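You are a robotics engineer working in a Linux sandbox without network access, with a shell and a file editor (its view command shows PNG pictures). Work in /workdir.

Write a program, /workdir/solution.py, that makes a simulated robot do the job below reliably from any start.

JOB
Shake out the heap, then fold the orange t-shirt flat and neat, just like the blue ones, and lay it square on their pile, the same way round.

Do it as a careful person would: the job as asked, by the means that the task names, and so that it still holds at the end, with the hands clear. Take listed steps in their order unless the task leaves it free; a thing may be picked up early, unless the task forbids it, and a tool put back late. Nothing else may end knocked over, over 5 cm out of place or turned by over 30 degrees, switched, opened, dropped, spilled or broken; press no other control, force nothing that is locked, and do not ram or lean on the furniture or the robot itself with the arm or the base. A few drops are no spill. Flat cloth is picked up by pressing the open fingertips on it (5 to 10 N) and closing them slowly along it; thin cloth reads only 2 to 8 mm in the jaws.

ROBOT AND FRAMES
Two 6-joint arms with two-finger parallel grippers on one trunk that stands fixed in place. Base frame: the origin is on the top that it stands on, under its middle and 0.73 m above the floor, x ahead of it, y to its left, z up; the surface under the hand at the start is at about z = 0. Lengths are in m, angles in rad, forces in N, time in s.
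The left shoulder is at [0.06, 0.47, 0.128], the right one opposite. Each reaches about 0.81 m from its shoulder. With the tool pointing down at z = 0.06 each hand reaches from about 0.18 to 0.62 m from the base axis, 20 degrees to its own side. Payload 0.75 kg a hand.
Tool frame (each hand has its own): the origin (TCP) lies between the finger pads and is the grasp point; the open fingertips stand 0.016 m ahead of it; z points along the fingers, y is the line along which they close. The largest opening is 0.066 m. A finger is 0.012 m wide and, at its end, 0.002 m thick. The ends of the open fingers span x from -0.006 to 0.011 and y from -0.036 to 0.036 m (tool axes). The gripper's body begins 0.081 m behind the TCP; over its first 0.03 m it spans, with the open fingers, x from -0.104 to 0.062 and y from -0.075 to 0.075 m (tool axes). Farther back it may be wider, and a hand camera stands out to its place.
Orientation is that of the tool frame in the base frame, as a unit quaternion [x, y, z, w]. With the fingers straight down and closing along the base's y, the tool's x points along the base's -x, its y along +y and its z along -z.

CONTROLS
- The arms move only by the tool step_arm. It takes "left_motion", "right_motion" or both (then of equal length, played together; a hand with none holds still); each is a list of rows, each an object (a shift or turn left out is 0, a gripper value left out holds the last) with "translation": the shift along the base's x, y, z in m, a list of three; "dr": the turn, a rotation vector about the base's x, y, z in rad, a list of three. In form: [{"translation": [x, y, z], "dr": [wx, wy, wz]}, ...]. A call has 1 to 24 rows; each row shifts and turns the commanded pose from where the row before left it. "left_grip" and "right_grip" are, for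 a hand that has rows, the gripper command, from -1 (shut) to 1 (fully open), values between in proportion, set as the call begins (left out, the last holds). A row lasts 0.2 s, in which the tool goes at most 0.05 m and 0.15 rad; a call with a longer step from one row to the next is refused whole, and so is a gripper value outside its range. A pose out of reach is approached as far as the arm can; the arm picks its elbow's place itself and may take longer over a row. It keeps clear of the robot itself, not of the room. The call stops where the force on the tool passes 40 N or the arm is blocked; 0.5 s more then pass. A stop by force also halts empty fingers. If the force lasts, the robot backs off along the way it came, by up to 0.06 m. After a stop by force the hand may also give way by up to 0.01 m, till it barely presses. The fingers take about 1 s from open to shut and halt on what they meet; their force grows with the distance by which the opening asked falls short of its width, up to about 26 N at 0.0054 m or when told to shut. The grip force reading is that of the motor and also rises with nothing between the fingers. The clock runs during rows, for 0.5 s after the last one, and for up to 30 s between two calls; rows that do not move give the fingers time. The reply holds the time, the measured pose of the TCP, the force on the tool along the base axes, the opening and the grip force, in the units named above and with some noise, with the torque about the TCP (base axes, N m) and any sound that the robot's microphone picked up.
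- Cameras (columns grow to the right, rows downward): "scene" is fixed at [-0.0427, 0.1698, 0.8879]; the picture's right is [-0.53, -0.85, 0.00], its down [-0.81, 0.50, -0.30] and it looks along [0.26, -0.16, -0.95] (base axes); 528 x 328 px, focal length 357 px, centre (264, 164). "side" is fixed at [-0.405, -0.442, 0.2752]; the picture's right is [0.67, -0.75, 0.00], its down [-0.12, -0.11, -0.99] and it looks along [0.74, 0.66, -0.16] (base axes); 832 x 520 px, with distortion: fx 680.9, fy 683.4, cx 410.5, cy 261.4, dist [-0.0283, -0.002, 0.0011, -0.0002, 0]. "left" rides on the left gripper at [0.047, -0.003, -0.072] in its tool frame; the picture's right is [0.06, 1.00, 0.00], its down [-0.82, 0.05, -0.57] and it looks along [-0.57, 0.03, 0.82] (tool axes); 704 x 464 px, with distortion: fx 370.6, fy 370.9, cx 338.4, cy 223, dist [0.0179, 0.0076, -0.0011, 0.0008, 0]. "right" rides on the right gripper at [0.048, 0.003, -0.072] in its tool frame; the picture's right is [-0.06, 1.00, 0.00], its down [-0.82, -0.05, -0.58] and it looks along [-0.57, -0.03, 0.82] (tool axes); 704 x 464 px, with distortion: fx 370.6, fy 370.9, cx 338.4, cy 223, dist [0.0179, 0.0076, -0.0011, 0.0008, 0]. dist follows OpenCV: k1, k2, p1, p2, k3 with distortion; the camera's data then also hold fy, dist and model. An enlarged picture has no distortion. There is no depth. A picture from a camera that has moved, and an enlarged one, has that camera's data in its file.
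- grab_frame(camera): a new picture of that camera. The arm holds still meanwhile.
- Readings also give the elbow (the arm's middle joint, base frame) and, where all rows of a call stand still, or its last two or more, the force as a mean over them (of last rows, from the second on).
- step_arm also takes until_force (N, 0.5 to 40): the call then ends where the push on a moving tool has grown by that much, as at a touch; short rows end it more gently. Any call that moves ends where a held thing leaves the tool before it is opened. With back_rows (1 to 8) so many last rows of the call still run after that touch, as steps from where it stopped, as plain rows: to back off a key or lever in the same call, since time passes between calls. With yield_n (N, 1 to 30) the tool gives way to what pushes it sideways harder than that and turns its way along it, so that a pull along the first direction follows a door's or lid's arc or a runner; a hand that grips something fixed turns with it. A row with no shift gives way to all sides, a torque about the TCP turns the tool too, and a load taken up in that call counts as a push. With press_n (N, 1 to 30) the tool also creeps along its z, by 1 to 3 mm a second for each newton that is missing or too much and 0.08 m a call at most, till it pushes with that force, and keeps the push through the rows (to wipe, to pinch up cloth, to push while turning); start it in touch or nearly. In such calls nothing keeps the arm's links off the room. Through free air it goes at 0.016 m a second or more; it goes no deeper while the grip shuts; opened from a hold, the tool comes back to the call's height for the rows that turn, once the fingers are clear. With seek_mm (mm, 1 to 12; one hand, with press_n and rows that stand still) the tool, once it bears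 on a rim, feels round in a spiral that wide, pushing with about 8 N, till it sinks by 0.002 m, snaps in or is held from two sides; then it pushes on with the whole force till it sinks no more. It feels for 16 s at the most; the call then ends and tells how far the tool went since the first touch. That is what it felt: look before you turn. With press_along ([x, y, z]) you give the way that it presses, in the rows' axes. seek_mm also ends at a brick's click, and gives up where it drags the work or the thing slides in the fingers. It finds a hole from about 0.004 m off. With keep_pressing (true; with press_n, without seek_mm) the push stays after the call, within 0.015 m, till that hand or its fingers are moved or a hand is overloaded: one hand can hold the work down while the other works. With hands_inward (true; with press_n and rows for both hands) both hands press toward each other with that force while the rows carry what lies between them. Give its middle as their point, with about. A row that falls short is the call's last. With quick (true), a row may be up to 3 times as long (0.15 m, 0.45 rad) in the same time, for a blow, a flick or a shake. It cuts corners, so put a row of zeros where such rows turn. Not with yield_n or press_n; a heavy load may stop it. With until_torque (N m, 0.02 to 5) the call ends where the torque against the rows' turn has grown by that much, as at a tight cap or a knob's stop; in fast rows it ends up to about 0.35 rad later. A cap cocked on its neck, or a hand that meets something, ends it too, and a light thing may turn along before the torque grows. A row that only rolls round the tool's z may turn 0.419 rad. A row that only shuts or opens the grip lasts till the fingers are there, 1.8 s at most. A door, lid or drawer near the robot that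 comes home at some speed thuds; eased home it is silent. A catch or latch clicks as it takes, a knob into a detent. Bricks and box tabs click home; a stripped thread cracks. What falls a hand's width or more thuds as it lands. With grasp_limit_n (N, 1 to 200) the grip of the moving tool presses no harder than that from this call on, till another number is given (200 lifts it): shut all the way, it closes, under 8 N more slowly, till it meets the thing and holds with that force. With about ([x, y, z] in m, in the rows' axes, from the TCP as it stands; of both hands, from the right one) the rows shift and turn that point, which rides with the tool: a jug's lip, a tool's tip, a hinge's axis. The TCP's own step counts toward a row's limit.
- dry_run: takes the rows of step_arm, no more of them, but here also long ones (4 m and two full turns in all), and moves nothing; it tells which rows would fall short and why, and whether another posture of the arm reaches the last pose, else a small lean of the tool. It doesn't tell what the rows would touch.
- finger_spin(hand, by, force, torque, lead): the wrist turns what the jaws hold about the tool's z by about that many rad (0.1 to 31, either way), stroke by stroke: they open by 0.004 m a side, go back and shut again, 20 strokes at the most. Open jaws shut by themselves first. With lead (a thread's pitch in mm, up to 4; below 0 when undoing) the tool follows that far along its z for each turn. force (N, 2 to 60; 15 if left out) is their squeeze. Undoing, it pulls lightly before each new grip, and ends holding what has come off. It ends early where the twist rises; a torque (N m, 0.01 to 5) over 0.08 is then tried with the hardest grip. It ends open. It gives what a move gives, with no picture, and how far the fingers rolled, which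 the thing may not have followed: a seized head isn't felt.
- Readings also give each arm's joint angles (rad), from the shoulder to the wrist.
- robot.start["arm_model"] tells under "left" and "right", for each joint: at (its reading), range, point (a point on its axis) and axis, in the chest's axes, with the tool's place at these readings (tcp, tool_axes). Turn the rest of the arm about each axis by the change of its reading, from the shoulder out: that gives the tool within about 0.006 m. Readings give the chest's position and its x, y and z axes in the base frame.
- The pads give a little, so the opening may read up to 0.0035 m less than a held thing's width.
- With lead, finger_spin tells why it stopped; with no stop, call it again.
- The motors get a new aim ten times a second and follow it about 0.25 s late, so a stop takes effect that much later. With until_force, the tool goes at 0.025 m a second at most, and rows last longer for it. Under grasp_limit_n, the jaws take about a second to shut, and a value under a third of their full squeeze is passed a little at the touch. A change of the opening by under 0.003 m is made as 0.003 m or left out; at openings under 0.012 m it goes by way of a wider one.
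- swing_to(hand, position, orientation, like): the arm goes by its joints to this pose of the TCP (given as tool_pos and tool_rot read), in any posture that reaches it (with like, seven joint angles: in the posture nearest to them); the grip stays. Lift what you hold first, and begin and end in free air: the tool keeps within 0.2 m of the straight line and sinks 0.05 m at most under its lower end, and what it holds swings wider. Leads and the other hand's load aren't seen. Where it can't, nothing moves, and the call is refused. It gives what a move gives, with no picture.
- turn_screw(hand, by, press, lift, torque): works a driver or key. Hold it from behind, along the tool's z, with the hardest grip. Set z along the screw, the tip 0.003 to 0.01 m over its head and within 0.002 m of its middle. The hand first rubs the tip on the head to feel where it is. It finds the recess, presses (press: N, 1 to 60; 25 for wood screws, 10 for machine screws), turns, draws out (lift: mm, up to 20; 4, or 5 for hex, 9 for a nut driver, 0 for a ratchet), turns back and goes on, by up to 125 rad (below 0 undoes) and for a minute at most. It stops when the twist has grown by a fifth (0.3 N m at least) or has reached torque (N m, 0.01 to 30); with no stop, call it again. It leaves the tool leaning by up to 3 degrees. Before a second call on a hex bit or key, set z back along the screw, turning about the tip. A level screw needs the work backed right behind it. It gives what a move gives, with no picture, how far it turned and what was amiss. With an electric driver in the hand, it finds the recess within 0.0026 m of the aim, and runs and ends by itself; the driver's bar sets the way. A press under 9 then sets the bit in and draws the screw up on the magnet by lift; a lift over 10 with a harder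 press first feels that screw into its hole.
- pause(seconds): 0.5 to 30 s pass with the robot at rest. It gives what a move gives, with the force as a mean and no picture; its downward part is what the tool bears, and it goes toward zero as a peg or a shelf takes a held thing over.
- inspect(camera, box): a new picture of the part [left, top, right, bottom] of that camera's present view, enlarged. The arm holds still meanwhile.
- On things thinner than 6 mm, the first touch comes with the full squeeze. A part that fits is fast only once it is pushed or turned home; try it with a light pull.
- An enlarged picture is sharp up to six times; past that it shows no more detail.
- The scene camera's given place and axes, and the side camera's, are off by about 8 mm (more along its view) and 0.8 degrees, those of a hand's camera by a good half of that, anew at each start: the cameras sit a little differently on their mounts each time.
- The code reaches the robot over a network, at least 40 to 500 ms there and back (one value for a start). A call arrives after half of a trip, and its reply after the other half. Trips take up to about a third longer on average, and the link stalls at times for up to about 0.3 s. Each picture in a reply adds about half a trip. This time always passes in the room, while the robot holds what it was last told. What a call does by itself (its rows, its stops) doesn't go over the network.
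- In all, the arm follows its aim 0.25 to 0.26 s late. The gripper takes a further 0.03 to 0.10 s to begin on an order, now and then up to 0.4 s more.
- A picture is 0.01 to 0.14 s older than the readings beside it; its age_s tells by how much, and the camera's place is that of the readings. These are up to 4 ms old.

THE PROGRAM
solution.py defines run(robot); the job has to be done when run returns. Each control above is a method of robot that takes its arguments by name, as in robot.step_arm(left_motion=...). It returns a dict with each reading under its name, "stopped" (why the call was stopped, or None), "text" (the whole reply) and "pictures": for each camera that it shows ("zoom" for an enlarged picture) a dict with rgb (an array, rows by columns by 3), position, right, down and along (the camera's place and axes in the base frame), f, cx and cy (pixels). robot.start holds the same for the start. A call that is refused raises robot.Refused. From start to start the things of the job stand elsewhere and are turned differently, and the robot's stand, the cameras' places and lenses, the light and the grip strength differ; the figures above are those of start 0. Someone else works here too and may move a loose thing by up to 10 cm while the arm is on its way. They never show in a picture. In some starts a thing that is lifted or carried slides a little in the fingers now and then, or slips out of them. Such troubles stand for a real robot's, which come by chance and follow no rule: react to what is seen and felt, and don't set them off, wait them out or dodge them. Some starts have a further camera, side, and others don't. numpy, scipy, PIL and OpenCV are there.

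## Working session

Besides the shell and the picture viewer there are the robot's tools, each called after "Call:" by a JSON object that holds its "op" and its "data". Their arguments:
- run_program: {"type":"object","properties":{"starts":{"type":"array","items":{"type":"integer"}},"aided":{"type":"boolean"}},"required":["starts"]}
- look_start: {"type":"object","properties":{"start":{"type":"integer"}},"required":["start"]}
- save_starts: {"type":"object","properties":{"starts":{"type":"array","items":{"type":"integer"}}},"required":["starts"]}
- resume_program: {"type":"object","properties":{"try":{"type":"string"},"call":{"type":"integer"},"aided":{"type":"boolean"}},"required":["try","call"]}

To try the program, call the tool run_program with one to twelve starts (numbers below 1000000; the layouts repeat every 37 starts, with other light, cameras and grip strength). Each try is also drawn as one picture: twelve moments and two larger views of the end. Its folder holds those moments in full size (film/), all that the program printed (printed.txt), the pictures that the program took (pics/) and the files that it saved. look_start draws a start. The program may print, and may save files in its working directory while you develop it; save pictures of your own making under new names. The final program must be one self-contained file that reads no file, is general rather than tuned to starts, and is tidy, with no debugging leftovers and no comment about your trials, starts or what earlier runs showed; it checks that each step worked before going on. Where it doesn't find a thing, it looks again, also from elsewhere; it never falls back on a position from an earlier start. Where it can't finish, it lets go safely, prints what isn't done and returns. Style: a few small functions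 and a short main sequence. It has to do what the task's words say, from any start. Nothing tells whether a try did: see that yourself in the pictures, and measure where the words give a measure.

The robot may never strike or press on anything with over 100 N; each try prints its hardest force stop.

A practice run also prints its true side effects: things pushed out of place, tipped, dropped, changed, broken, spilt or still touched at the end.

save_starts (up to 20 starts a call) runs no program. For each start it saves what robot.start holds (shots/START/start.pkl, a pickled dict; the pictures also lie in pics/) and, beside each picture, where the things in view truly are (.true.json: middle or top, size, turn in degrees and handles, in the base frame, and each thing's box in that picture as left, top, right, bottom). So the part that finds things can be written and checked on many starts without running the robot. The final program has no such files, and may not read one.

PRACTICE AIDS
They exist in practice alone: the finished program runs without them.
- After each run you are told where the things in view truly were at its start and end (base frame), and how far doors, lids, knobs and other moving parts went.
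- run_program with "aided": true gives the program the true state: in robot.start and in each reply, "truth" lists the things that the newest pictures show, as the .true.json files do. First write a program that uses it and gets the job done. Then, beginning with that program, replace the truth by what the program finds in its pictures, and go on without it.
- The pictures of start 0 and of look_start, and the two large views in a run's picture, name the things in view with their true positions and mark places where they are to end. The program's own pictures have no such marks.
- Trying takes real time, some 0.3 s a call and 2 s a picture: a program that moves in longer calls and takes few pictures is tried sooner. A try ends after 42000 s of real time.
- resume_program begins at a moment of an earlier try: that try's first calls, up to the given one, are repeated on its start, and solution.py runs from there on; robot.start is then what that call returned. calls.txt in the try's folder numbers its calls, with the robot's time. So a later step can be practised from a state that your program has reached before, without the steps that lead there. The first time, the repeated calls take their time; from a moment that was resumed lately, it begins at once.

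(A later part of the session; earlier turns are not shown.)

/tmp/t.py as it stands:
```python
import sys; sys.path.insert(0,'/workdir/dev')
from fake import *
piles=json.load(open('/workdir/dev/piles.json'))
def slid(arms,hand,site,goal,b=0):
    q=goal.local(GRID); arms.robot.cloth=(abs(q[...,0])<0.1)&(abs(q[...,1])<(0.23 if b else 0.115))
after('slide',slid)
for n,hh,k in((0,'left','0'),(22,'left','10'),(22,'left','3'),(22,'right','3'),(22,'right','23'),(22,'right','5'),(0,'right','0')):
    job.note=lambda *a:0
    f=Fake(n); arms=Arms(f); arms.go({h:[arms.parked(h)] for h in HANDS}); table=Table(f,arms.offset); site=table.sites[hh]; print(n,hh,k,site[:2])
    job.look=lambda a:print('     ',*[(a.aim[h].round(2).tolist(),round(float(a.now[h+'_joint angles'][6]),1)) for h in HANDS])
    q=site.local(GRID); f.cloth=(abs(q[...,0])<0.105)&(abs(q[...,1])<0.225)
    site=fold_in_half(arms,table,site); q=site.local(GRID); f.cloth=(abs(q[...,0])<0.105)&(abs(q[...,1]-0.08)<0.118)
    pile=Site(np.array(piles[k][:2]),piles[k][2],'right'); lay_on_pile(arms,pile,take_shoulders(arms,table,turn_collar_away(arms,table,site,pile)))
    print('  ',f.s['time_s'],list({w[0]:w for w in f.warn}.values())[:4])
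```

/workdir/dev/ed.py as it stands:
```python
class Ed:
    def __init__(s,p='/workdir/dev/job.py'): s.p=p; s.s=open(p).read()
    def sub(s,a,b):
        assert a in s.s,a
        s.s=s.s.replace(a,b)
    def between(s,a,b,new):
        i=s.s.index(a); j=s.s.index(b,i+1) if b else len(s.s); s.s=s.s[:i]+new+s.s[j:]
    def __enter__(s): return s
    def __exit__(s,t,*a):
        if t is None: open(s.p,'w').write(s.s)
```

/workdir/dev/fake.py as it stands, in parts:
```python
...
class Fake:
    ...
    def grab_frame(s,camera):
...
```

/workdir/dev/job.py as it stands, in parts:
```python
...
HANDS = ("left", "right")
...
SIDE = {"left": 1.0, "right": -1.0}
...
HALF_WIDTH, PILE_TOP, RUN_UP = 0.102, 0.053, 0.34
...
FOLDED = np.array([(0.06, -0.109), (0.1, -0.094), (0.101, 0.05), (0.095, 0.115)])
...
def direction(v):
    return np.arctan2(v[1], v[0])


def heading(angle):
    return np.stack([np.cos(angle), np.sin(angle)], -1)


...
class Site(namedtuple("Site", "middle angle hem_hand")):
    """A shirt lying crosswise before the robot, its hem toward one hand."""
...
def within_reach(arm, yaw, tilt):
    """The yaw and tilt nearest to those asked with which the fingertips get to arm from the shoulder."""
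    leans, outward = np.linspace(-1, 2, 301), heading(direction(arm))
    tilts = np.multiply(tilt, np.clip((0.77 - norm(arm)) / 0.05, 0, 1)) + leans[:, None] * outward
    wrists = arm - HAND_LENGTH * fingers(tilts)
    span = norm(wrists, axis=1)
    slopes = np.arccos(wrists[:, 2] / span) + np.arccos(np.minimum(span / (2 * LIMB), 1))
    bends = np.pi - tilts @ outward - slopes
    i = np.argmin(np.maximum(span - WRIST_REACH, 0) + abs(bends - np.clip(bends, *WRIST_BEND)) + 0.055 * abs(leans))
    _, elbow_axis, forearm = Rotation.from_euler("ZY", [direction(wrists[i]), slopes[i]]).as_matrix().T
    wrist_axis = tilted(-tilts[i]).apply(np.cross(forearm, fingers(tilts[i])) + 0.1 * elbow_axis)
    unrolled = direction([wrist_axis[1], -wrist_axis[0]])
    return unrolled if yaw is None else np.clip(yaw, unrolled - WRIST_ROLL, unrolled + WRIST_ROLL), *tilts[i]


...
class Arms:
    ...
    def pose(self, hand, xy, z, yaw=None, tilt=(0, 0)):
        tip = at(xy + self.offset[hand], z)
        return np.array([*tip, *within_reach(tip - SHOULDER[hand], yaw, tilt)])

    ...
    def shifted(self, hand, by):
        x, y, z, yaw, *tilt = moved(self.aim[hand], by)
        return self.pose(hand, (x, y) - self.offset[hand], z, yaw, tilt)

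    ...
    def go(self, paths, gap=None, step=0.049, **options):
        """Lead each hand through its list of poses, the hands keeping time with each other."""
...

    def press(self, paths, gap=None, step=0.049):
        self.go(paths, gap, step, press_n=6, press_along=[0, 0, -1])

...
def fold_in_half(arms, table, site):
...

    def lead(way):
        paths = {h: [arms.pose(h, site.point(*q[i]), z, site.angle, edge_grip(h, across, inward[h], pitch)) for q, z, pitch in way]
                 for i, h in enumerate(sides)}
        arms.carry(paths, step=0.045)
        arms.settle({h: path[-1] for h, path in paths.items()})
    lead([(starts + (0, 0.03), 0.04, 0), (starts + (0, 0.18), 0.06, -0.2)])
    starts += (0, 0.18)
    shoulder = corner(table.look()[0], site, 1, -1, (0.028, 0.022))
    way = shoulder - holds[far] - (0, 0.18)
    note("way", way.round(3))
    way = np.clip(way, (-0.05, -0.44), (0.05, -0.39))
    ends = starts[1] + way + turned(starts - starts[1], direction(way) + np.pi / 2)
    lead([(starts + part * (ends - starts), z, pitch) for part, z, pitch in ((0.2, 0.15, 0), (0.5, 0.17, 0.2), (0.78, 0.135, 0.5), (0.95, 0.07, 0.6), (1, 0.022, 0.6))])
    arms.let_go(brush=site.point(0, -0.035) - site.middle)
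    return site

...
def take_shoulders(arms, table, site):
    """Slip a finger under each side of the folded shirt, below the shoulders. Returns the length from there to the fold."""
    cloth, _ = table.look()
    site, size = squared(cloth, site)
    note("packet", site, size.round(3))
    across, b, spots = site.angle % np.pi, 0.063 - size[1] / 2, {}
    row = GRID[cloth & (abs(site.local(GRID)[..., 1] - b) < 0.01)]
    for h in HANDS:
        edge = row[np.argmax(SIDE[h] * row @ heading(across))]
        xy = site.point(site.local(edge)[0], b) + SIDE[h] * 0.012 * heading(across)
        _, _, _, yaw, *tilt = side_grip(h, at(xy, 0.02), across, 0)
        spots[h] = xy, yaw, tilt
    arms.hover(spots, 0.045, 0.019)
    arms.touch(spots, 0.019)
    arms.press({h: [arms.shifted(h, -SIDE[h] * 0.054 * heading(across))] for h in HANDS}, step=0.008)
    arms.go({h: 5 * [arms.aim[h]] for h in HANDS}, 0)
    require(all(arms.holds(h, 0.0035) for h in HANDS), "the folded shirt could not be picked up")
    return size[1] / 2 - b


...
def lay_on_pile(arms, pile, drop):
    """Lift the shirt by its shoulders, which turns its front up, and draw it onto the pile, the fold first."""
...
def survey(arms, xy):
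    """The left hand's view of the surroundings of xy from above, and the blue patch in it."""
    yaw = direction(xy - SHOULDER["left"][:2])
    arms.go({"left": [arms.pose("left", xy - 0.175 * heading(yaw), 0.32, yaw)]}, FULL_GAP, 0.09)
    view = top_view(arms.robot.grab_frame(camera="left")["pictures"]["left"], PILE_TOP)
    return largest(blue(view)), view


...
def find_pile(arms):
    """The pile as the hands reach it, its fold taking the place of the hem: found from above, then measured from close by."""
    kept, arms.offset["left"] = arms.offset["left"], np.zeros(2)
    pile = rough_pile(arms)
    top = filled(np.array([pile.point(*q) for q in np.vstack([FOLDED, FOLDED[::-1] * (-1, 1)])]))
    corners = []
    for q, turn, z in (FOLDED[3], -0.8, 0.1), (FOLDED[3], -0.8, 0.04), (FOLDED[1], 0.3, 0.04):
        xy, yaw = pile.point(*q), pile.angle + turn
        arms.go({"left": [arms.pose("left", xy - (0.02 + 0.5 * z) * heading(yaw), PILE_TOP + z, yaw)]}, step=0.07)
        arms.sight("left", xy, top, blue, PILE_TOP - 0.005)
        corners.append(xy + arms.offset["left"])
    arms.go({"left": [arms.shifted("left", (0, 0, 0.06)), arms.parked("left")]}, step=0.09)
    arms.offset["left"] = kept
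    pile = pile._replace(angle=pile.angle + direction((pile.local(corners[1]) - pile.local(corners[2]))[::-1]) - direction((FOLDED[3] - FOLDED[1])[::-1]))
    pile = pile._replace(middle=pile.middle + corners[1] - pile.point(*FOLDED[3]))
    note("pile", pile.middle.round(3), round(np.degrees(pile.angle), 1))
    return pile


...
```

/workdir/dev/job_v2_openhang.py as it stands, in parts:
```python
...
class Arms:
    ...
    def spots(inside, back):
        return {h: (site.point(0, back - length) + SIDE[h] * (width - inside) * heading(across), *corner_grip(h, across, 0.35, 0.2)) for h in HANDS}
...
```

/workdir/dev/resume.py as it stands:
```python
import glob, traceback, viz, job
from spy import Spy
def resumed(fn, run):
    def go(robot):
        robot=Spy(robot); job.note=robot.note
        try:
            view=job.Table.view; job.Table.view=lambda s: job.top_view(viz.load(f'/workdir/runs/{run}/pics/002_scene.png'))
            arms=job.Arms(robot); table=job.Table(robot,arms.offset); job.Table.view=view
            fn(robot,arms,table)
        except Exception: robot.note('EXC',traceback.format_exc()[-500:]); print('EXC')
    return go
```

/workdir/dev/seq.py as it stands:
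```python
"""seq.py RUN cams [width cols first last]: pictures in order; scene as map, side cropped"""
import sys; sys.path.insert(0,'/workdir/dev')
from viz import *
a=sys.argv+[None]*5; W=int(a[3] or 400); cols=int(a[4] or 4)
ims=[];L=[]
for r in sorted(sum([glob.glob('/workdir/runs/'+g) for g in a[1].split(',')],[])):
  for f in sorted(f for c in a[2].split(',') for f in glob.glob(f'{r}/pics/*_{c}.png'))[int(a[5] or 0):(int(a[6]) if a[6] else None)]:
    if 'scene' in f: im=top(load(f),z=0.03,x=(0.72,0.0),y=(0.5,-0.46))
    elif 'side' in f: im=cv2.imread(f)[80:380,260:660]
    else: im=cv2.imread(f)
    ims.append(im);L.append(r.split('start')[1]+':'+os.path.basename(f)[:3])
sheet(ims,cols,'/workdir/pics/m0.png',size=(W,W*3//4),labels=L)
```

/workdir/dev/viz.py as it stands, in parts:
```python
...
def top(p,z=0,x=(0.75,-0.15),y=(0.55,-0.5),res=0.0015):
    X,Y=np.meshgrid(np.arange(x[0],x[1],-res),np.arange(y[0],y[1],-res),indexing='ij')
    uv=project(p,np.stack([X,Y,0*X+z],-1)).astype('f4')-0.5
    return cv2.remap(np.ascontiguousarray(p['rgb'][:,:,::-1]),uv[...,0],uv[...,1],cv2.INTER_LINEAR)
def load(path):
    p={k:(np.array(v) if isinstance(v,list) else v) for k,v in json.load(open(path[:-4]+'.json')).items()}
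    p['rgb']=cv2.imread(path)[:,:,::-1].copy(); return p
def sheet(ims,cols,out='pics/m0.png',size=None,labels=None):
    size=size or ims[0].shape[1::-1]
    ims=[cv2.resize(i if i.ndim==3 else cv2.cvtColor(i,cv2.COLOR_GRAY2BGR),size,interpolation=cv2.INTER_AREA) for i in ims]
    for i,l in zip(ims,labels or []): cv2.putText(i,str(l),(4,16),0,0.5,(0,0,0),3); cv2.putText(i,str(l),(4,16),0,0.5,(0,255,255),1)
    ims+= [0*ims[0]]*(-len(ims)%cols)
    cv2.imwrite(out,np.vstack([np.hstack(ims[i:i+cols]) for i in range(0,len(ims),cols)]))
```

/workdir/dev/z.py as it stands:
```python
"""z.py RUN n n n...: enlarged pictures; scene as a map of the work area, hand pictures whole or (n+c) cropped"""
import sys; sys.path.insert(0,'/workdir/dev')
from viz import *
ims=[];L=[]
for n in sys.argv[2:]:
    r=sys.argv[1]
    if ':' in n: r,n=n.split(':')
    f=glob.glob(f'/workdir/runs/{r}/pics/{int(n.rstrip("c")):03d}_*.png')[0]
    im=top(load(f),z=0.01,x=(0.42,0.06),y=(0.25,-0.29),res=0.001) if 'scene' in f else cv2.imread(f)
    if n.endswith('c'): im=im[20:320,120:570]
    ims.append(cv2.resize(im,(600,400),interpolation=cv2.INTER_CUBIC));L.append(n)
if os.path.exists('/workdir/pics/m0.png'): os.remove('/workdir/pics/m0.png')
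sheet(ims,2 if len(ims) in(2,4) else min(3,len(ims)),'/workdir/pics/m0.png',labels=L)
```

Call:
{"op": "resume_program", "data": {"try": "031_start23", "call": 57, "aided": true}}

```text
start 23: the program ran to its end; ended at 183 s after 37 calls; force stops 1, the hardest at 44 N; side effects: none; picture: runs/038_start23/film.png
truly, at the start (base frame, m): orange t-shirt middle [0.224, -0.044, 0.036], its own corners (two of the hem, then the upper outer ends) [[0.306, -0.062, 0.004], [0.225, -0.132, 0.001], [0.169, -0.058, 0.009], [0.21, -0.02, 0.001]], the middle of its top edge [0.177, -0.015, 0.015], 15% lying open; folded blue t-shirt middle [0.572, 0.238, 0.043], turned 54.0 degrees; folded blue t-shirt middle [0.562, 0.248, 0.022], turned 52.0 degrees; guest laundry board middle [0.578, 0.241, 0.007], turned 53.0 degrees
truly, at the end (base frame, m): orange t-shirt middle [0.21, -0.1, 0.012], its own corners (two of the hem, then the upper outer ends) [[0.345, -0.107, 0.005], [0.331, -0.027, 0.005], [0.236, -0.151, 0.016], [0.251, -0.068, 0.005]], the middle of its top edge [0.318, -0.075, 0.002], 27% lying open; folded blue t-shirt middle [0.56, 0.238, 0.043], turned 60.0 degrees; folded blue t-shirt middle [0.561, 0.248, 0.022], turned 52.0 degrees; guest laundry board middle [0.578, 0.241, 0.007], turned 53.0 degrees
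truly, parts that move: airer winch crank turns from 0 (shut) to 1440 (open) degrees: 0 at the start, 0 to 0 on the way, 0 at the end
EXC
```

```bash
cd /workdir && dev/last scene,left 400 4
```

```text
13:31:34
038_start23
2   t=124.2 R[0.2388,-0.1096,0.0971] q=0.1 n=0 g=0.066
3  press_n=6 t=126.4 R[0.2391,-0.1075,0.0227] q=0.1 n=0 g=0.066
4  press_n=6 t=128.7 R[0.2139,-0.2599,0.0219] q=-0.0 n=0 g=0.066
5   t=131.0 R[0.2894,-0.4182,0.1943] q=0.0 n=0 g=0.066
7   t=133.8 L[0.3155,0.1081,0.0885] q=0.7 n=0 g=0.0451 R[0.1296,0.0839,0.0887] q=1.5 n=0 g=0.045
sight right [0.132 0.082] [0.006 0.002] 0.018
sight left [0.284 0.096] [ 0.002 -0.006] 0.011
10  press_n=6 t=136.6 L[0.2962,0.095,0.0127] q=0.7 n=1 g=0.0454 R[0.1386,0.0851,0.0231] q=1.5 n=0 g=0.045
11  press_n=6 t=143.0 L[0.2947,0.0933,0.0133] q=0.7 n=22 g=0.0057 R[0.1399,0.0843,0.0235] q=1.5 n=6 g=0.0083
hem Site(middle=array([ 0.2097,-0.1246]),angle=(0.012),hem_hand='left') [0.211 0.481] {'right': array([-0.0755, 0.2076]),'left': array([0.0768,0.2196])}
12  t=145.2 L[0.293,0.2754,0.0688] q=0.3 n=20 g=0.0048 R[0.1434,0.2443,0.0641] q=1.6 n=32 g=0.004
13  t=146.2 L[0.2923,0.2765,0.0719] q=0.3 n=20 g=0.0048 R[0.1373,0.2544,0.0721] q=1.6 n=32 g=0.004
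way [ 0.014 -0.402]
15  t=150.1 L[0.3089,-0.1212,0.0369] q=1.1 n=33 g=0.0045 R[0.1601,-0.1534,0.0449] q=0.6 n=32 g=0.004
16  t=151.1 L[0.306,-0.1233,0.0372] q=1.1 n=33 g=0.0045 R[0.1596,-0.1519,0.0352] q=0.5 n=32 g=0.004
17   t=154.2 L[0.2966,0.412,0.2003] q=0.0 n=0 g=0.0355 R[0.2986,-0.4158,0.1985] q=0.0 n=0 g=0.0349
18   t=155.4 L[0.3378,0.3037,0.3371] q=0.0 n=0 g=0.066
20   t=156.6 L[0.4355,0.3094,0.3383] q=0.0 n=0 g=0.066
collar [0.6 0.6 0.7 2. ]
22   t=158.5 L[0.6635,0.2414,0.1621] q=0.5 n=0 g=0.066
sight left [0.745 0.251] [-0.011 -0.008] 0.007
24   t=159.6 L[0.6847,0.2385,0.1074] q=0.6 n=0 g=0.066
sight left [0.745 0.251] [-0.014 -0.005] 0.003
26   t=161.9 L[0.5511,0.3272,0.0908] q=1.6 n=0 g=0.066
sight left [0.574 0.371] [-0.028 -0.002] 0.024
28   t=164.3 L[0.2697,0.4185,0.1996] q=0.0 n=0 g=0.066
pile [0.583 0.227] 57.6
30   t=166.5 R[0.2359,-0.0683,0.0993] q=1.0 n=0 g=0.066
31  press_n=6 t=168.7 R[0.2365,-0.0656,0.0248] q=1.0 n=0 g=0.0657
32  press_n=6 t=171.9 R[0.2275,-0.0783,0.0248] q=-0.7 n=0 g=0.0658
33   t=174.9 R[0.3017,-0.4142,0.1931] q=0.0 n=0 g=0.066
packet Site(middle=array([ 0.2208,-0.1084]),angle=(1.720),hem_hand='left') [0.217 0.251]
35   t=179.0 L[0.2986,0.0624,0.0855] q=2.7 n=0 g=0.045 R[0.3189,-0.2603,0.0976] q=-0.3 n=0 g=0.045
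36  press_n=6 t=181.5 L[0.2765,0.0269,0.0215] q=2.5 n=0 g=0.0442 R[0.3138,-0.2258,0.0287] q=-0.5 n=0 g=0.0445
37  press_n=6 t=182.8 L[0.2821,0.0157,0.0218] q=2.6 n=0 g=0.0445 R[0.3144,-0.2221,0.0288] q=-0.4 n=0 g=0.045 !! stopped in row 4 (right hand): the force on the tool pa
EXC ^^^^^^^^^^^^^^^^^^^^^^^^^^^^^^^^^^^^^^^^^^^^^^^^^^^^^^^^^^^^^^^^^^^^^^^^^^^^^^^^^^
  File "/workdir/dev/job.py",line 387,in call
    require(not self.now["stopped"],self.now["stopped"])
    ~~~~~~~^^^^^^^^^^^^^^^^^^^^^^^^^^^^^^^^^^^^^^^^^^^^^^
  File "/workdir/dev/job.py",line 39,in require
    raise Setback(complaint)
job.Setback: stopped in row 4 (right hand): the force on the tool passed its limit at 44 N (the readings are from after the stop); the commanded pose is now the measured one

0 hem (16.7 24.3 0.9) (23.6 27.1 1.6) d=7.5 slv (18.6 -11.9 2.4) (26.3 -13.6 2.1) neck (26.1 -20.6 0.2) 0.034
3 hem (16.7 24.3 0.9) (23.6 27.1 1.6) d=7.5 slv (18.8 -11.6 2.2) (26.4 -13.7 0.2) neck (26.2 -20.5 0.2) 0.032
4 hem (18.4 10.2 1.0) (25.0 12.2 1.6) d=6.9 slv (16.2 -26.2 2.2) (23.5 -29.2 0.2) neck (22.5 -35.7 0.2) 0.032
5 hem (18.5 9.6 1.0) (25.2 11.6 1.6) d=7.0 slv (15.7 -26.8 2.1) (23.4 -29.7 0.9) neck (22.2 -36.3 0.2) 0.032
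11 hem (17.3 10.8 2.2) (27.1 11.0 3.2) d=9.9 slv (15.7 -24.8 2.1) (23.4 -27.7 0.9) neck (22.2 -34.5 0.2) 0.037
12 hem (17.9 25.4 7.7) (26.4 29.1 8.8) d=9.3 slv (17.3 -7.0 2.1) (25.1 -9.5 0.9) neck (24.3 -16.3 0.2) 0.089
13 hem (17.3 26.4 8.5) (26.3 29.1 9.2) d=9.4 slv (17.0 -5.9 2.1) (24.8 -8.4 0.9) neck (24.1 -15.2 0.2) 0.092
15 hem (20.1 -15.3 5.6) (28.2 -11.9 4.5) d=8.9 slv (16.9 -7.0 1.4) (25.0 -9.0 0.8) neck (24.2 -15.5 0.2) 0.056
16 hem (20.0 -15.5 4.7) (27.9 -12.0 4.5) d=8.6 slv (16.9 -7.0 1.4) (24.9 -9.1 0.8) neck (24.0 -15.6 0.2) 0.047
17 hem (20.2 -18.3 0.7) (28.1 -18.0 0.8) d=7.9 slv (17.0 -7.0 1.6) (24.9 -9.6 0.8) neck (23.5 -16.1 0.2) 0.039
32 hem (34.7 -10.7 0.6) (33.5 -2.3 0.6) d=8.5 slv (23.7 -14.5 1.7) (25.5 -6.2 0.3) neck (32.2 -7.1 0.2) 0.038
33 hem (34.5 -10.7 0.5) (33.1 -2.7 0.5) d=8.1 slv (23.6 -15.1 1.6) (25.1 -6.8 0.5) neck (31.8 -7.5 0.2) 0.038
038_start23
```

View /workdir/pics/m0.png

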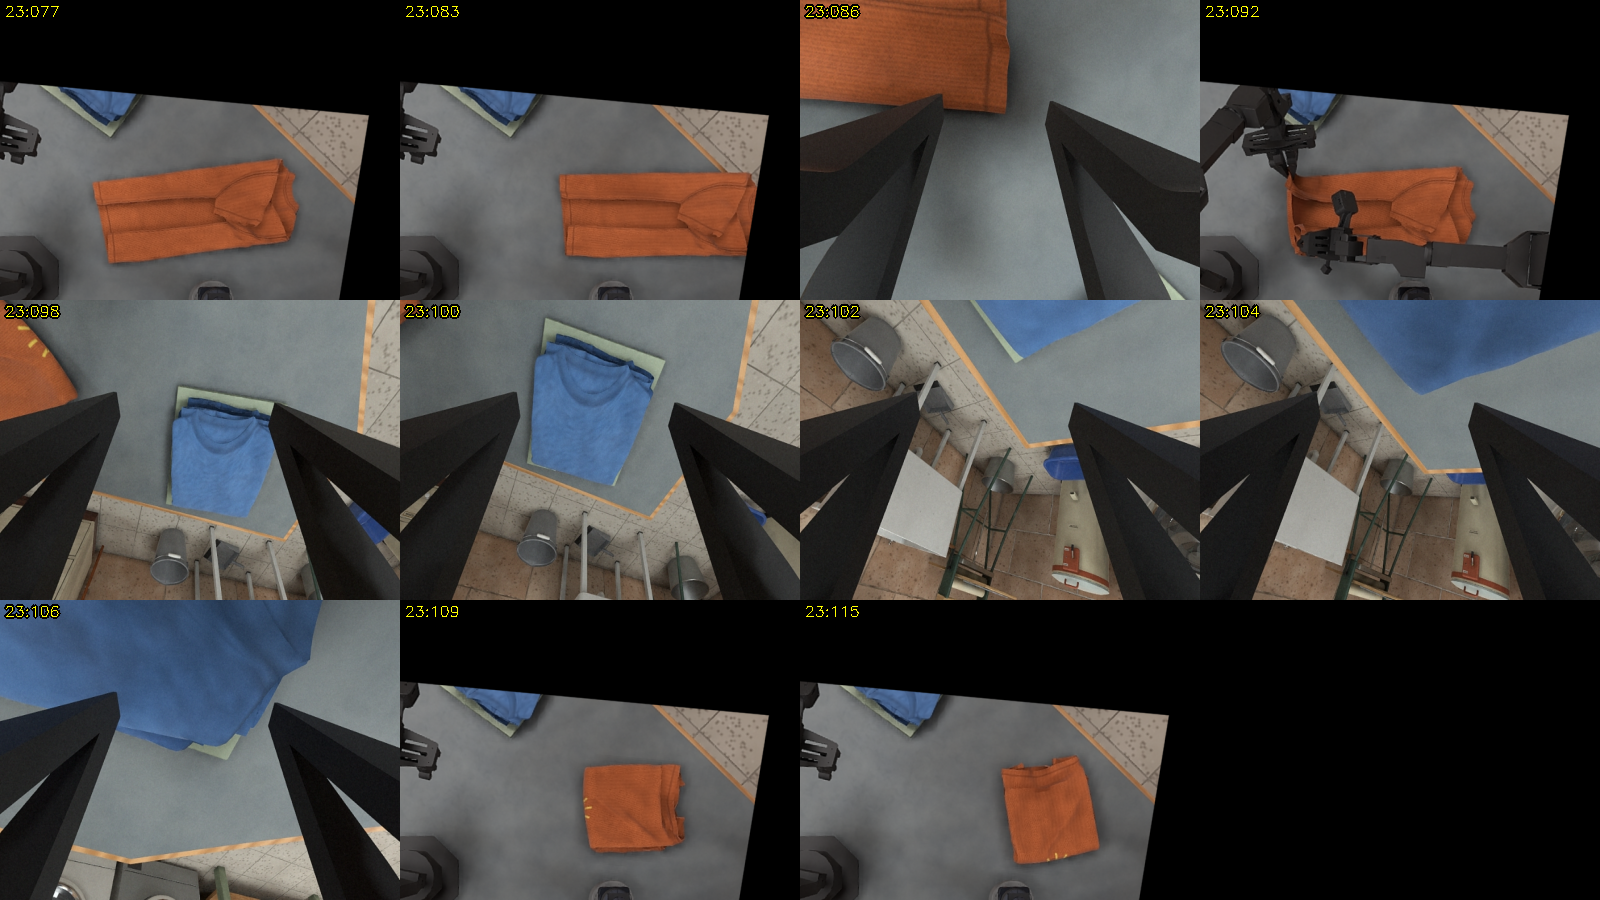

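```bash
cd /workdir; grep -E "press_n" runs/038_start23/log.txt | cut -c1-230; grep -E "press_n" runs/036_start4/log.txt | cut -c1-230; python3 dev/z.py 038_start23 109 115
```

```text
3 step_arm right=8 press_n=6 w=22 t=126.4 R[0.2391, -0.1075, 0.0227] F[-0.1, -1.7, 9.5] q=0.1 n=0 g=0.066
4 step_arm right=8 press_n=6 w=71 t=128.7 R[0.2139, -0.2599, 0.0219] F[5.2, 10.3, 10.6] q=-0.0 n=0 g=0.066
10 step_arm right=8 left=8 press_n=6 w=136 t=136.6 L[0.2962, 0.095, 0.0127] F[4.2, -1.1, 11.7] q=0.7 n=1 g=0.0454 R[0.1386, 0.0851, 0.0231] F[-3.1, -17.2, 4.5] q=1.5 n=0 g=0.045
11 step_arm right=5 left=5 right_grip=-1.0 left_grip=-1.0 press_n=6 w=264 t=143.0 L[0.2947, 0.0933, 0.0133] F[-1.2, 1.2, 9.4] q=0.7 n=22 g=0.0057 R[0.1399, 0.0843, 0.0235] F[0.1, -1.2, 9.4] q=1.5 n=6 g=0.0083
31 step_arm right=8 press_n=6 w=460 t=168.7 R[0.2365, -0.0656, 0.0248] F[-1.8, -3.3, 9.5] q=1.0 n=0 g=0.0657
32 step_arm right=13 press_n=6 w=516 t=171.9 R[0.2275, -0.0783, 0.0248] F[4.8, 10.6, 12.1] q=-0.7 n=0 g=0.0658
36 step_arm left=8 right=8 press_n=6 w=548 t=181.5 L[0.2765, 0.0269, 0.0215] F[-6.5, 10.5, 12.7] q=2.5 n=0 g=0.0442 R[0.3138, -0.2258, 0.0287] F[0.1, -4.8, 11.1] q=-0.5 n=0 g=0.0445
37 step_arm left=7 right=7 press_n=6 w=555 t=182.8 L[0.2821, 0.0157, 0.0218] F[5.6, -9.4, -1.0] q=2.6 n=0 g=0.0445 R[0.3144, -0.2221, 0.0288] F[-0.3, 1.2, 0.0] q=-0.4 n=0 g=0.045 !! stopped in row 4 (right hand): the force on the 
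3 step_arm right=8 press_n=6 w=26 t=167.8 R[0.2375, -0.0822, 0.0238] F[0.7, 1.7, 11.7] q=0.3 n=0 g=0.0653
4 step_arm right=4 press_n=6 w=47 t=169.2 R[0.1961, -0.1411, 0.0239] F[4.7, 10.4, 9.2] q=0.1 n=0 g=0.0656
8 step_arm left=8 right=8 press_n=6 w=77 t=178.0 L[0.251, 0.0063, 0.0222] F[-4.5, 8.6, 9.6] q=2.5 n=0 g=0.0442 R[0.2748, -0.2634, 0.026] F[-4.8, -10.8, 21.5] q=-0.5 n=0 g=0.0442
9 step_arm left=7 right=7 press_n=6 w=87 t=180.0 L[0.263, -0.0439, 0.0218] F[-6.5, 14.3, 7.8] q=2.7 n=0 g=0.0448 R[0.2689, -0.2139, 0.0253] F[-5.5, -17.2, 16.2] q=-0.3 n=0 g=0.0445
```

View /workdir/pics/m0.png

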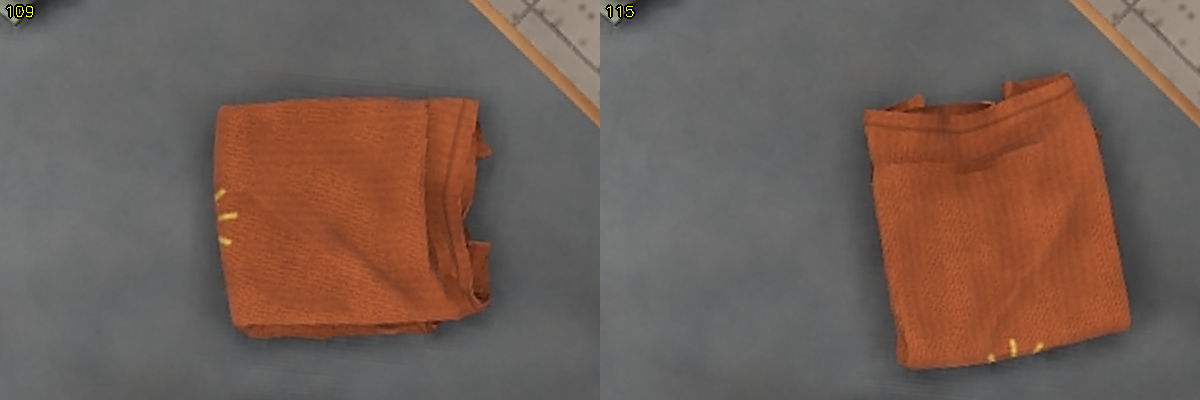

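```bash
cd /workdir && PYTHONPATH=dev python3 - <<'E'
from ed import Ed
with Ed() as e:
    e.sub('bends = np.pi - tilts @ outward - slopes','bends = np.pi - np.sum(tilts * heading(direction(wrists.T)), 1) - slopes')
    e.sub('''    def press(self, paths, gap=None, step=0.049):
        self.go(paths, gap, step, press_n=6,''','''    def press(self, paths, gap=None, step=0.049, force=6):
        self.go(paths, gap, step, press_n=force,''')
    e.sub('''    arms.press({h: [arms.shifted(h, -SIDE[h] * 0.054 * heading(across))] for h in HANDS}, step=0.008)
''','''    ends = {h: spots[h][0] - SIDE[h] * 0.056 * heading(across) + arms.offset[h] for h in HANDS}
    for _ in range(4):
        with suppress(Setback):
            arms.press({h: [arms.shifted(h, ends[h] - arms.aim[h][:2])] for h in HANDS}, step=0.0035, force=3)
            break
''')
    e.sub('(0.028, 0.022))','(0.028, 0.04))')
    e.sub('''in (FOLDED[3], -0.8, 0.1), (FOLDED[3], -0.8, 0.04), (FOLDED[1], 0.3, 0.04):''','''in (FOLDED[3], -0.8, 0.1), (FOLDED[3], -0.8, 0.055), (FOLDED[1], 0.3, 0.055):''')
    e.sub('''        arms.go({"left": [arms.pose("left", xy - (0.02 + 0.5 * z) * heading(yaw), PILE_TOP + z, yaw)]}, step=0.07)
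''','''        arms.go({"left": [arms.pose("left", xy - (0.02 + 0.5 * z) * heading(yaw), PILE_TOP + up, yaw) for up in (0.13, z)]}, step=0.07)
''')
E
python3 /tmp/t.py | cut -c1-250 | sed -n '1,2p;5,7p;10p;16,17p;20p;31,32p;35p'
cat > solution.py <<'E'
import sys; sys.path.insert(0,'/workdir/dev')
from job import *
import job
from resume import resumed
def f(robot,arms,table):
    arms.offset.update({'left':np.array([0.002,-0.006]),'right':np.array([0.006,0.002])})
    job.look=lambda a:[robot.grab_frame(camera=c) for c in("left",)]
    pile=find_pile(arms)
    lay_on_pile(arms,pile,take_shoulders(arms,table,Site(np.zeros(2),1.75,'left')))
    survey(arms,pile.middle)
run=resumed(f,'031_start23')
E
```

```text
0 left 0 (array([ 0.205 , -0.0025]), np.float64(0.20844065383819882))
      ([0.22, -0.12, 0.02, 2.58, -0.45, -0.89], 2.7) ([0.24, -0.23, 0.02, -0.06, -0.03, 0.87], -0.7)
   70.8 [(52.6, 'l', 'ROLL', np.float64(3.14))]
22 left 10 (array([ 0.2057, -0.0042]), np.float64(0.19271886920884762))
      ([0.28, 0.02, 0.02, 2.67, -0.45, -0.89], 2.5) ([0.3, -0.09, 0.02, -0.03, -0.05, 0.83], -0.4)
   71.0 [(60.8, 'r', [0.6, 0.2, 0.0, 0.6], [0.49, 0.2, 0.13])]
22 right 3 (array([0.2086, 0.0099]), np.float64(-0.25099837016070947))
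      ([0.28, 0.01, 0.02, 2.67, -0.45, -0.89], 2.5) ([0.3, -0.1, 0.02, -0.03, -0.05, 0.84], -0.4)
   70.2 [(57.5, 'r', [0.6, 0.23, 0.0, 0.58], [0.58, 0.11, 0.28]), (60.0, 'r', [0.6, 0.2, 0.0, 0.6], [0.48, 0.2, 0.13])]
0 right 0 (array([ 0.2065, -0.0049]), np.float64(-0.3301972875012614))
      ([0.22, -0.12, 0.02, 2.58, -0.45, -0.89], 2.7) ([0.24, -0.23, 0.02, -0.07, -0.02, 0.88], -0.8)
   70.8 [(52.6, 'l', 'ROLL', np.float64(3.14))]
```

Call:
{"op": "resume_program", "data": {"try": "038_start23", "call": 90, "aided": true}}

```text
start 23: the program ran to its end; ended at 223 s after 28 calls; force stops 0; side effects: none; picture: runs/039_start23/film.png
truly, at the start (base frame, m): orange t-shirt middle [0.224, -0.044, 0.036], its own corners (two of the hem, then the upper outer ends) [[0.306, -0.062, 0.004], [0.225, -0.132, 0.001], [0.169, -0.058, 0.009], [0.21, -0.02, 0.001]], the middle of its top edge [0.177, -0.015, 0.015], 15% lying open; folded blue t-shirt middle [0.572, 0.238, 0.043], turned 54.0 degrees; folded blue t-shirt middle [0.562, 0.248, 0.022], turned 52.0 degrees; guest laundry board middle [0.578, 0.241, 0.007], turned 53.0 degrees
truly, at the end (base frame, m): orange t-shirt middle [0.581, 0.236, 0.068], its own corners (two of the hem, then the upper outer ends) [[0.464, 0.29, 0.061], [0.49, 0.35, 0.073], [0.563, 0.207, 0.059], [0.581, 0.26, 0.065]], the middle of its top edge [0.506, 0.299, 0.086], 27% lying open; folded blue t-shirt middle [0.56, 0.238, 0.043], turned 60.0 degrees; folded blue t-shirt middle [0.562, 0.248, 0.022], turned 52.0 degrees; guest laundry board middle [0.578, 0.241, 0.007], turned 53.0 degrees
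truly, parts that move: airer winch crank turns from 0 (shut) to 1440 (open) degrees: 0 at the start, 0 to 0 on the way, 0 at the end
```

```bash
cd /workdir && F=1 dev/last left 400 4; python3 dev/seq.py 039_start23 left 500 3 6
```

```text
13:57:41
039_start23
1   t=176.5 L[0.3352,0.3041,0.3363] F[-5.8,5.3,-7.6] q=-0.0 n=0 g=0.066
3   t=177.8 L[0.4198,0.3069,0.3374] F[-11.9,4.8,-12.2] q=-0.0 n=0 g=0.066
collar [0.6 0.6 0.8 2. ]
5   t=179.7 L[0.6479,0.2425,0.1609] F[-16.7,6.8,-3.7] q=0.6 n=0 g=0.066
sight left [0.729 0.254] [-0.011  0.   ] 0.009
7   t=181.3 L[0.6607,0.2483,0.1212] F[-4.5,0.6,0.8] q=0.6 n=0 g=0.066
sight left [0.729 0.254] [-0.014  0.001] 0.008
9   t=183.9 L[0.5255,0.3268,0.1107] F[13.4,-3.7,1.4] q=1.6 n=0 g=0.066
sight left [0.557 0.373] [-0.018 -0.001] 0.026
11   t=186.2 L[0.2727,0.4194,0.1988] F[6.9,-2.3,2.3] q=-0.0 n=0 g=0.066
pile [0.568 0.236] 58.0
packet Site(middle=array([ 0.2209,-0.1085]),angle=(1.722),hem_hand='left') [0.217 0.251]
13   t=190.3 L[0.2917,0.0618,0.0855] F[2.0,0.0,3.5] q=2.6 n=0 g=0.045 R[0.3048,-0.2715,0.0945] F[1.2,-1.0,4.0] q=-0.6 n=0 g=0.045
14  press_n=6 t=192.5 L[0.2702,0.0261,0.0211] F[-6.9,13.3,12.6] q=2.5 n=0 g=0.0442 R[0.306,-0.231,0.0296] F[-4.4,-5.6,15.1] q=-0.9 n=0 g=0.0442
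15  press_n=3 t=196.5 L[0.2814,-0.0275,0.0226] F[-6.1,12.1,6.0] q=2.7 n=0 g=0.0449 R[0.2956,-0.1778,0.0305] F[-5.7,-5.4,2.6] q=-0.6 n=0 g=0.045
16  t=202.9 L[0.2782,-0.0291,0.0187] F[-5.7,7.5,3.6] q=2.7 n=14 g=0.0079 R[0.2956,-0.1777,0.0305] F[-5.5,-3.5,3.4] q=-0.6 n=17 g=0.0067
span 0.135 0.188
18  t=208.5 L[0.6013,0.1874,0.3025] F[-17.2,3.8,-7.7] q=1.5 n=12 g=0.0072 R[0.5419,0.03,0.2984] F[-9.3,-7.3,-2.0] q=-0.9 n=16 g=0.0061
19  t=209.9 L[0.6904,0.2365,0.2984] F[-18.3,1.1,-4.3] q=1.2 n=12 g=0.0072 R[0.6023,0.0787,0.2856] F[-17.6,-10.5,-1.6] q=-0.3 n=15 g=0.0061
20  t=211.0 L[0.6972,0.2429,0.3036] F[-20.7,0.2,-5.7] q=1.3 n=12 g=0.0072 R[0.6047,0.0871,0.2952] F[-12.6,-11.7,-2.7] q=-0.2 n=15 g=0.0061
off [array([ 0.002,-0.   , 0.001]),array([0.002,0.001,0.002])]
22  t=214.6 L[0.5368,0.341,0.075] F[13.4,0.2,-4.4] q=-0.5 n=11 g=0.007 R[0.4666,0.1919,0.0797] F[-15.4,-16.8,3.0] q=-1.8 n=15 g=0.0061
23  t=215.6 L[0.5424,0.343,0.0848] F[-1.3,-1.3,-5.6] q=-0.4 n=11 g=0.007 R[0.4657,0.2032,0.082] F[-14.3,-20.7,2.1] q=-1.7 n=15 g=0.0061
off [array([-0.   ,-0.   ,-0.001]),array([ 0.001, 0.   ,-0.001])]
25  t=217.7 L[0.5745,0.3942,0.1161] F[-13.4,-3.3,-0.5] q=-0.4 n=0 g=0.0221 R[0.4326,0.1538,0.0887] F[5.8,6.6,-5.9] q=-1.7 n=0 g=0.0221
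26   t=221.4 L[0.2936,0.414,0.2036] F[8.4,-1.1,2.4] q=-0.0 n=0 g=0.0349 R[0.2963,-0.4227,0.1972] F[9.1,2.5,1.9] q=-0.0 n=0 g=0.0351
27   t=222.7 L[0.4094,0.3039,0.3399] F[-9.6,4.5,-9.0] q=0.0 n=0 g=0.066
0 hem (34.5 -10.7 0.5) (33.1 -2.7 0.5) d=8.1 slv (23.6 -15.1 1.6) (25.1 -6.8 0.5) neck (31.8 -7.5 0.2) 0.038
15 hem (34.5 -10.8 0.5) (32.9 -4.2 1.2) d=6.8 slv (23.5 -15.1 1.7) (25.1 -6.9 0.6) neck (31.8 -7.5 0.2) 0.042
18 hem (57.9 10.2 32.4) (58.9 16.2 34.3) d=6.4 slv (55.7 8.3 20.7) (59.3 13.2 22.9) neck (62.0 12.7 30.2) 0.343
19 hem (64.2 14.3 32.9) (67.4 21.2 34.1) d=7.7 slv (64.7 13.8 21.0) (69.5 16.3 23.1) neck (68.2 16.8 32.3) 0.341
20 hem (64.6 15.3 33.8) (68.1 21.9 34.6) d=7.5 slv (65.0 14.5 21.8) (69.8 16.9 23.9) neck (68.6 17.6 33.1) 0.346
22 hem (46.5 28.1 6.1) (48.6 33.6 8.7) d=6.4 slv (56.6 20.4 5.9) (57.9 25.7 6.5) neck (50.2 28.9 8.6) 0.109
23 hem (46.4 29.1 5.8) (49.2 33.8 9.6) d=6.7 slv (56.4 20.8 5.9) (58.1 26.0 6.4) neck (50.6 29.4 9.2) 0.119
25 hem (46.4 29.0 6.1) (49.0 35.0 7.3) d=6.6 slv (56.3 20.7 5.9) (58.1 26.0 6.5) neck (50.6 29.9 8.6) 0.1
  hem ( -2.1 -11.9  5.8)(  3.4 -12.3  9.6) slv ( -2.9   1.1  5.9)(  2.3  -0.6  6.4) neck (  0.7  -8.6  9.2) top 0.119
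  hem ( -2.1 -11.8  6.1)(  4.2 -13.2  7.3) slv ( -3.0   1.1  5.9)(  2.3  -0.6  6.5) neck (  1.1  -8.9  8.6) top 0.100
```

View /workdir/pics/m0.png

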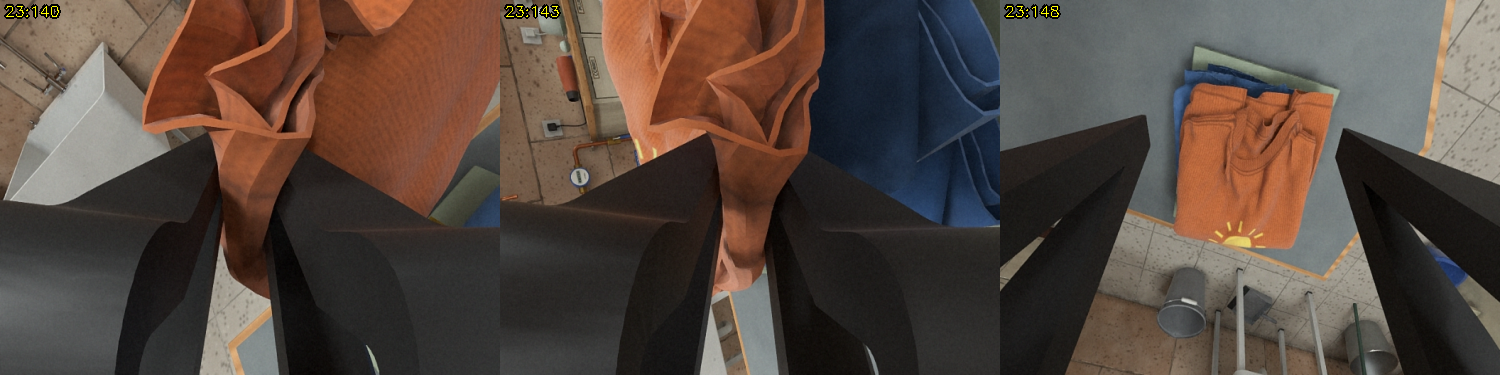

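```bash
cd /workdir && PYTHONPATH=dev python3 - <<'E'
from ed import Ed
with Ed() as e:
    e.sub('0.063 - size[1] / 2','size[1] / 2 - 0.168')
    e.sub('0.056 * heading(across)','0.052 * heading(across)')
E
cp dev/job.py dev/job_v11_039.py; cat dev/strip.py; cat dev/brief.py; rm -f pics/m0.png; python3 - <<'E'
import sys; sys.path.insert(0,'/workdir/dev')
from viz import *
ims=[];L=[]
for n in (3,5,12,13,16,22):
    fs=sorted(glob.glob(f'/workdir/runs/031_start{n}/pics/*_scene.png'))[2:18]
    for f in fs: ims.append(top(load(f),z=0.01,x=(0.62,-0.08),y=(0.42,-0.42),res=0.003)); L.append(f'{n}:'+os.path.basename(f)[:3])
    while len(ims)%8: ims.append(0*ims[0]);L.append('')
sheet(ims,8,'/workdir/pics/m0.png',size=(192,160),labels=L)
E
```

```text
import sys; sys.path.insert(0,'/workdir/dev')
from viz import *
# usage: strip.py RUNGLOB cam first last [width]
runs=sorted(glob.glob('runs/'+sys.argv[1])); cam=sys.argv[2]; a,b=int(sys.argv[3]),(int(sys.argv[4]) or None); W=int(sys.argv[5]) if len(sys.argv)>5 else 300
rows=[];labs=[]
for r in runs:
    fs=sorted(f for c in cam.split(',') for f in glob.glob(f'{r}/pics/*_{c}.png'))[a:b]
    rows.append([(top(load(f),x=(0.65,-0.1),y=(0.52,-0.48)) if ('scene' in f or 'zoom' in f) else cv2.imread(f)) for f in fs]); labs.append([r.split('start')[1]+':'+os.path.basename(f)[:3] for f in fs])
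n=int(sys.argv[6]) if len(sys.argv)>6 else max(map(len,rows)); ims=[];L=[]
for r,l in zip(rows,labs):
    k=0 if len(sys.argv)>7 else -len(r)%n
    ims+=r+[np.zeros((9,9,3),'u1')]*k; L+=l+['']*k
sheet(ims,n,size=(W,int(W*(0.75 if 'scene' in cam or 'zoom' in cam else 0.63))),labels=L)
import sys,glob,re,json
for r in sorted(glob.glob('/workdir/runs/'+sys.argv[1])):
    out=[]; last=''; n=0; op=None
    for l in open(r+'/log.txt'):
        l=l.strip()
        if l.startswith(('r in rows','EXC')): out.append('EXC'); break
        if l.startswith('TRUTH'): op=json.loads(l[6:]).get('lies_open'); continue
        if re.match(r'\d+ [a-z]',l):
            n=l.split()[0]
            if ' t=' in l: last=' '.join(re.findall(r' [wt]=[\d.]+',l))
            if '!!' in l: out.append(f'#{n} !!'+l.split('!!')[1][:110])
            if 'grip=-1.0' in l and re.search(r'g=0\.0( |$)',l): out.append(f'#{n} MISS')
        elif l.startswith(('site','tip','side','span')) and len(sys.argv)<3: pass
        elif l.startswith('sight'):
            v=re.findall(r'-?\d+\.\d*(?:e-?\d+)?',l); out.append(f"{l[6]}({float(v[2])*1000:.0f},{float(v[3])*1000:.0f};{float(v[4])*100:.0f})")
        elif l.startswith(('fit','laid')): out.append(f'#{n} '+re.sub(r'\[.*\] |squeeze.*','',l)+(f' open={op}' if op else ''))
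        else: out.append(f'#{n} '+l[:130])
    print(r.split('/')[-1],last,'|',' '.join(out))
```

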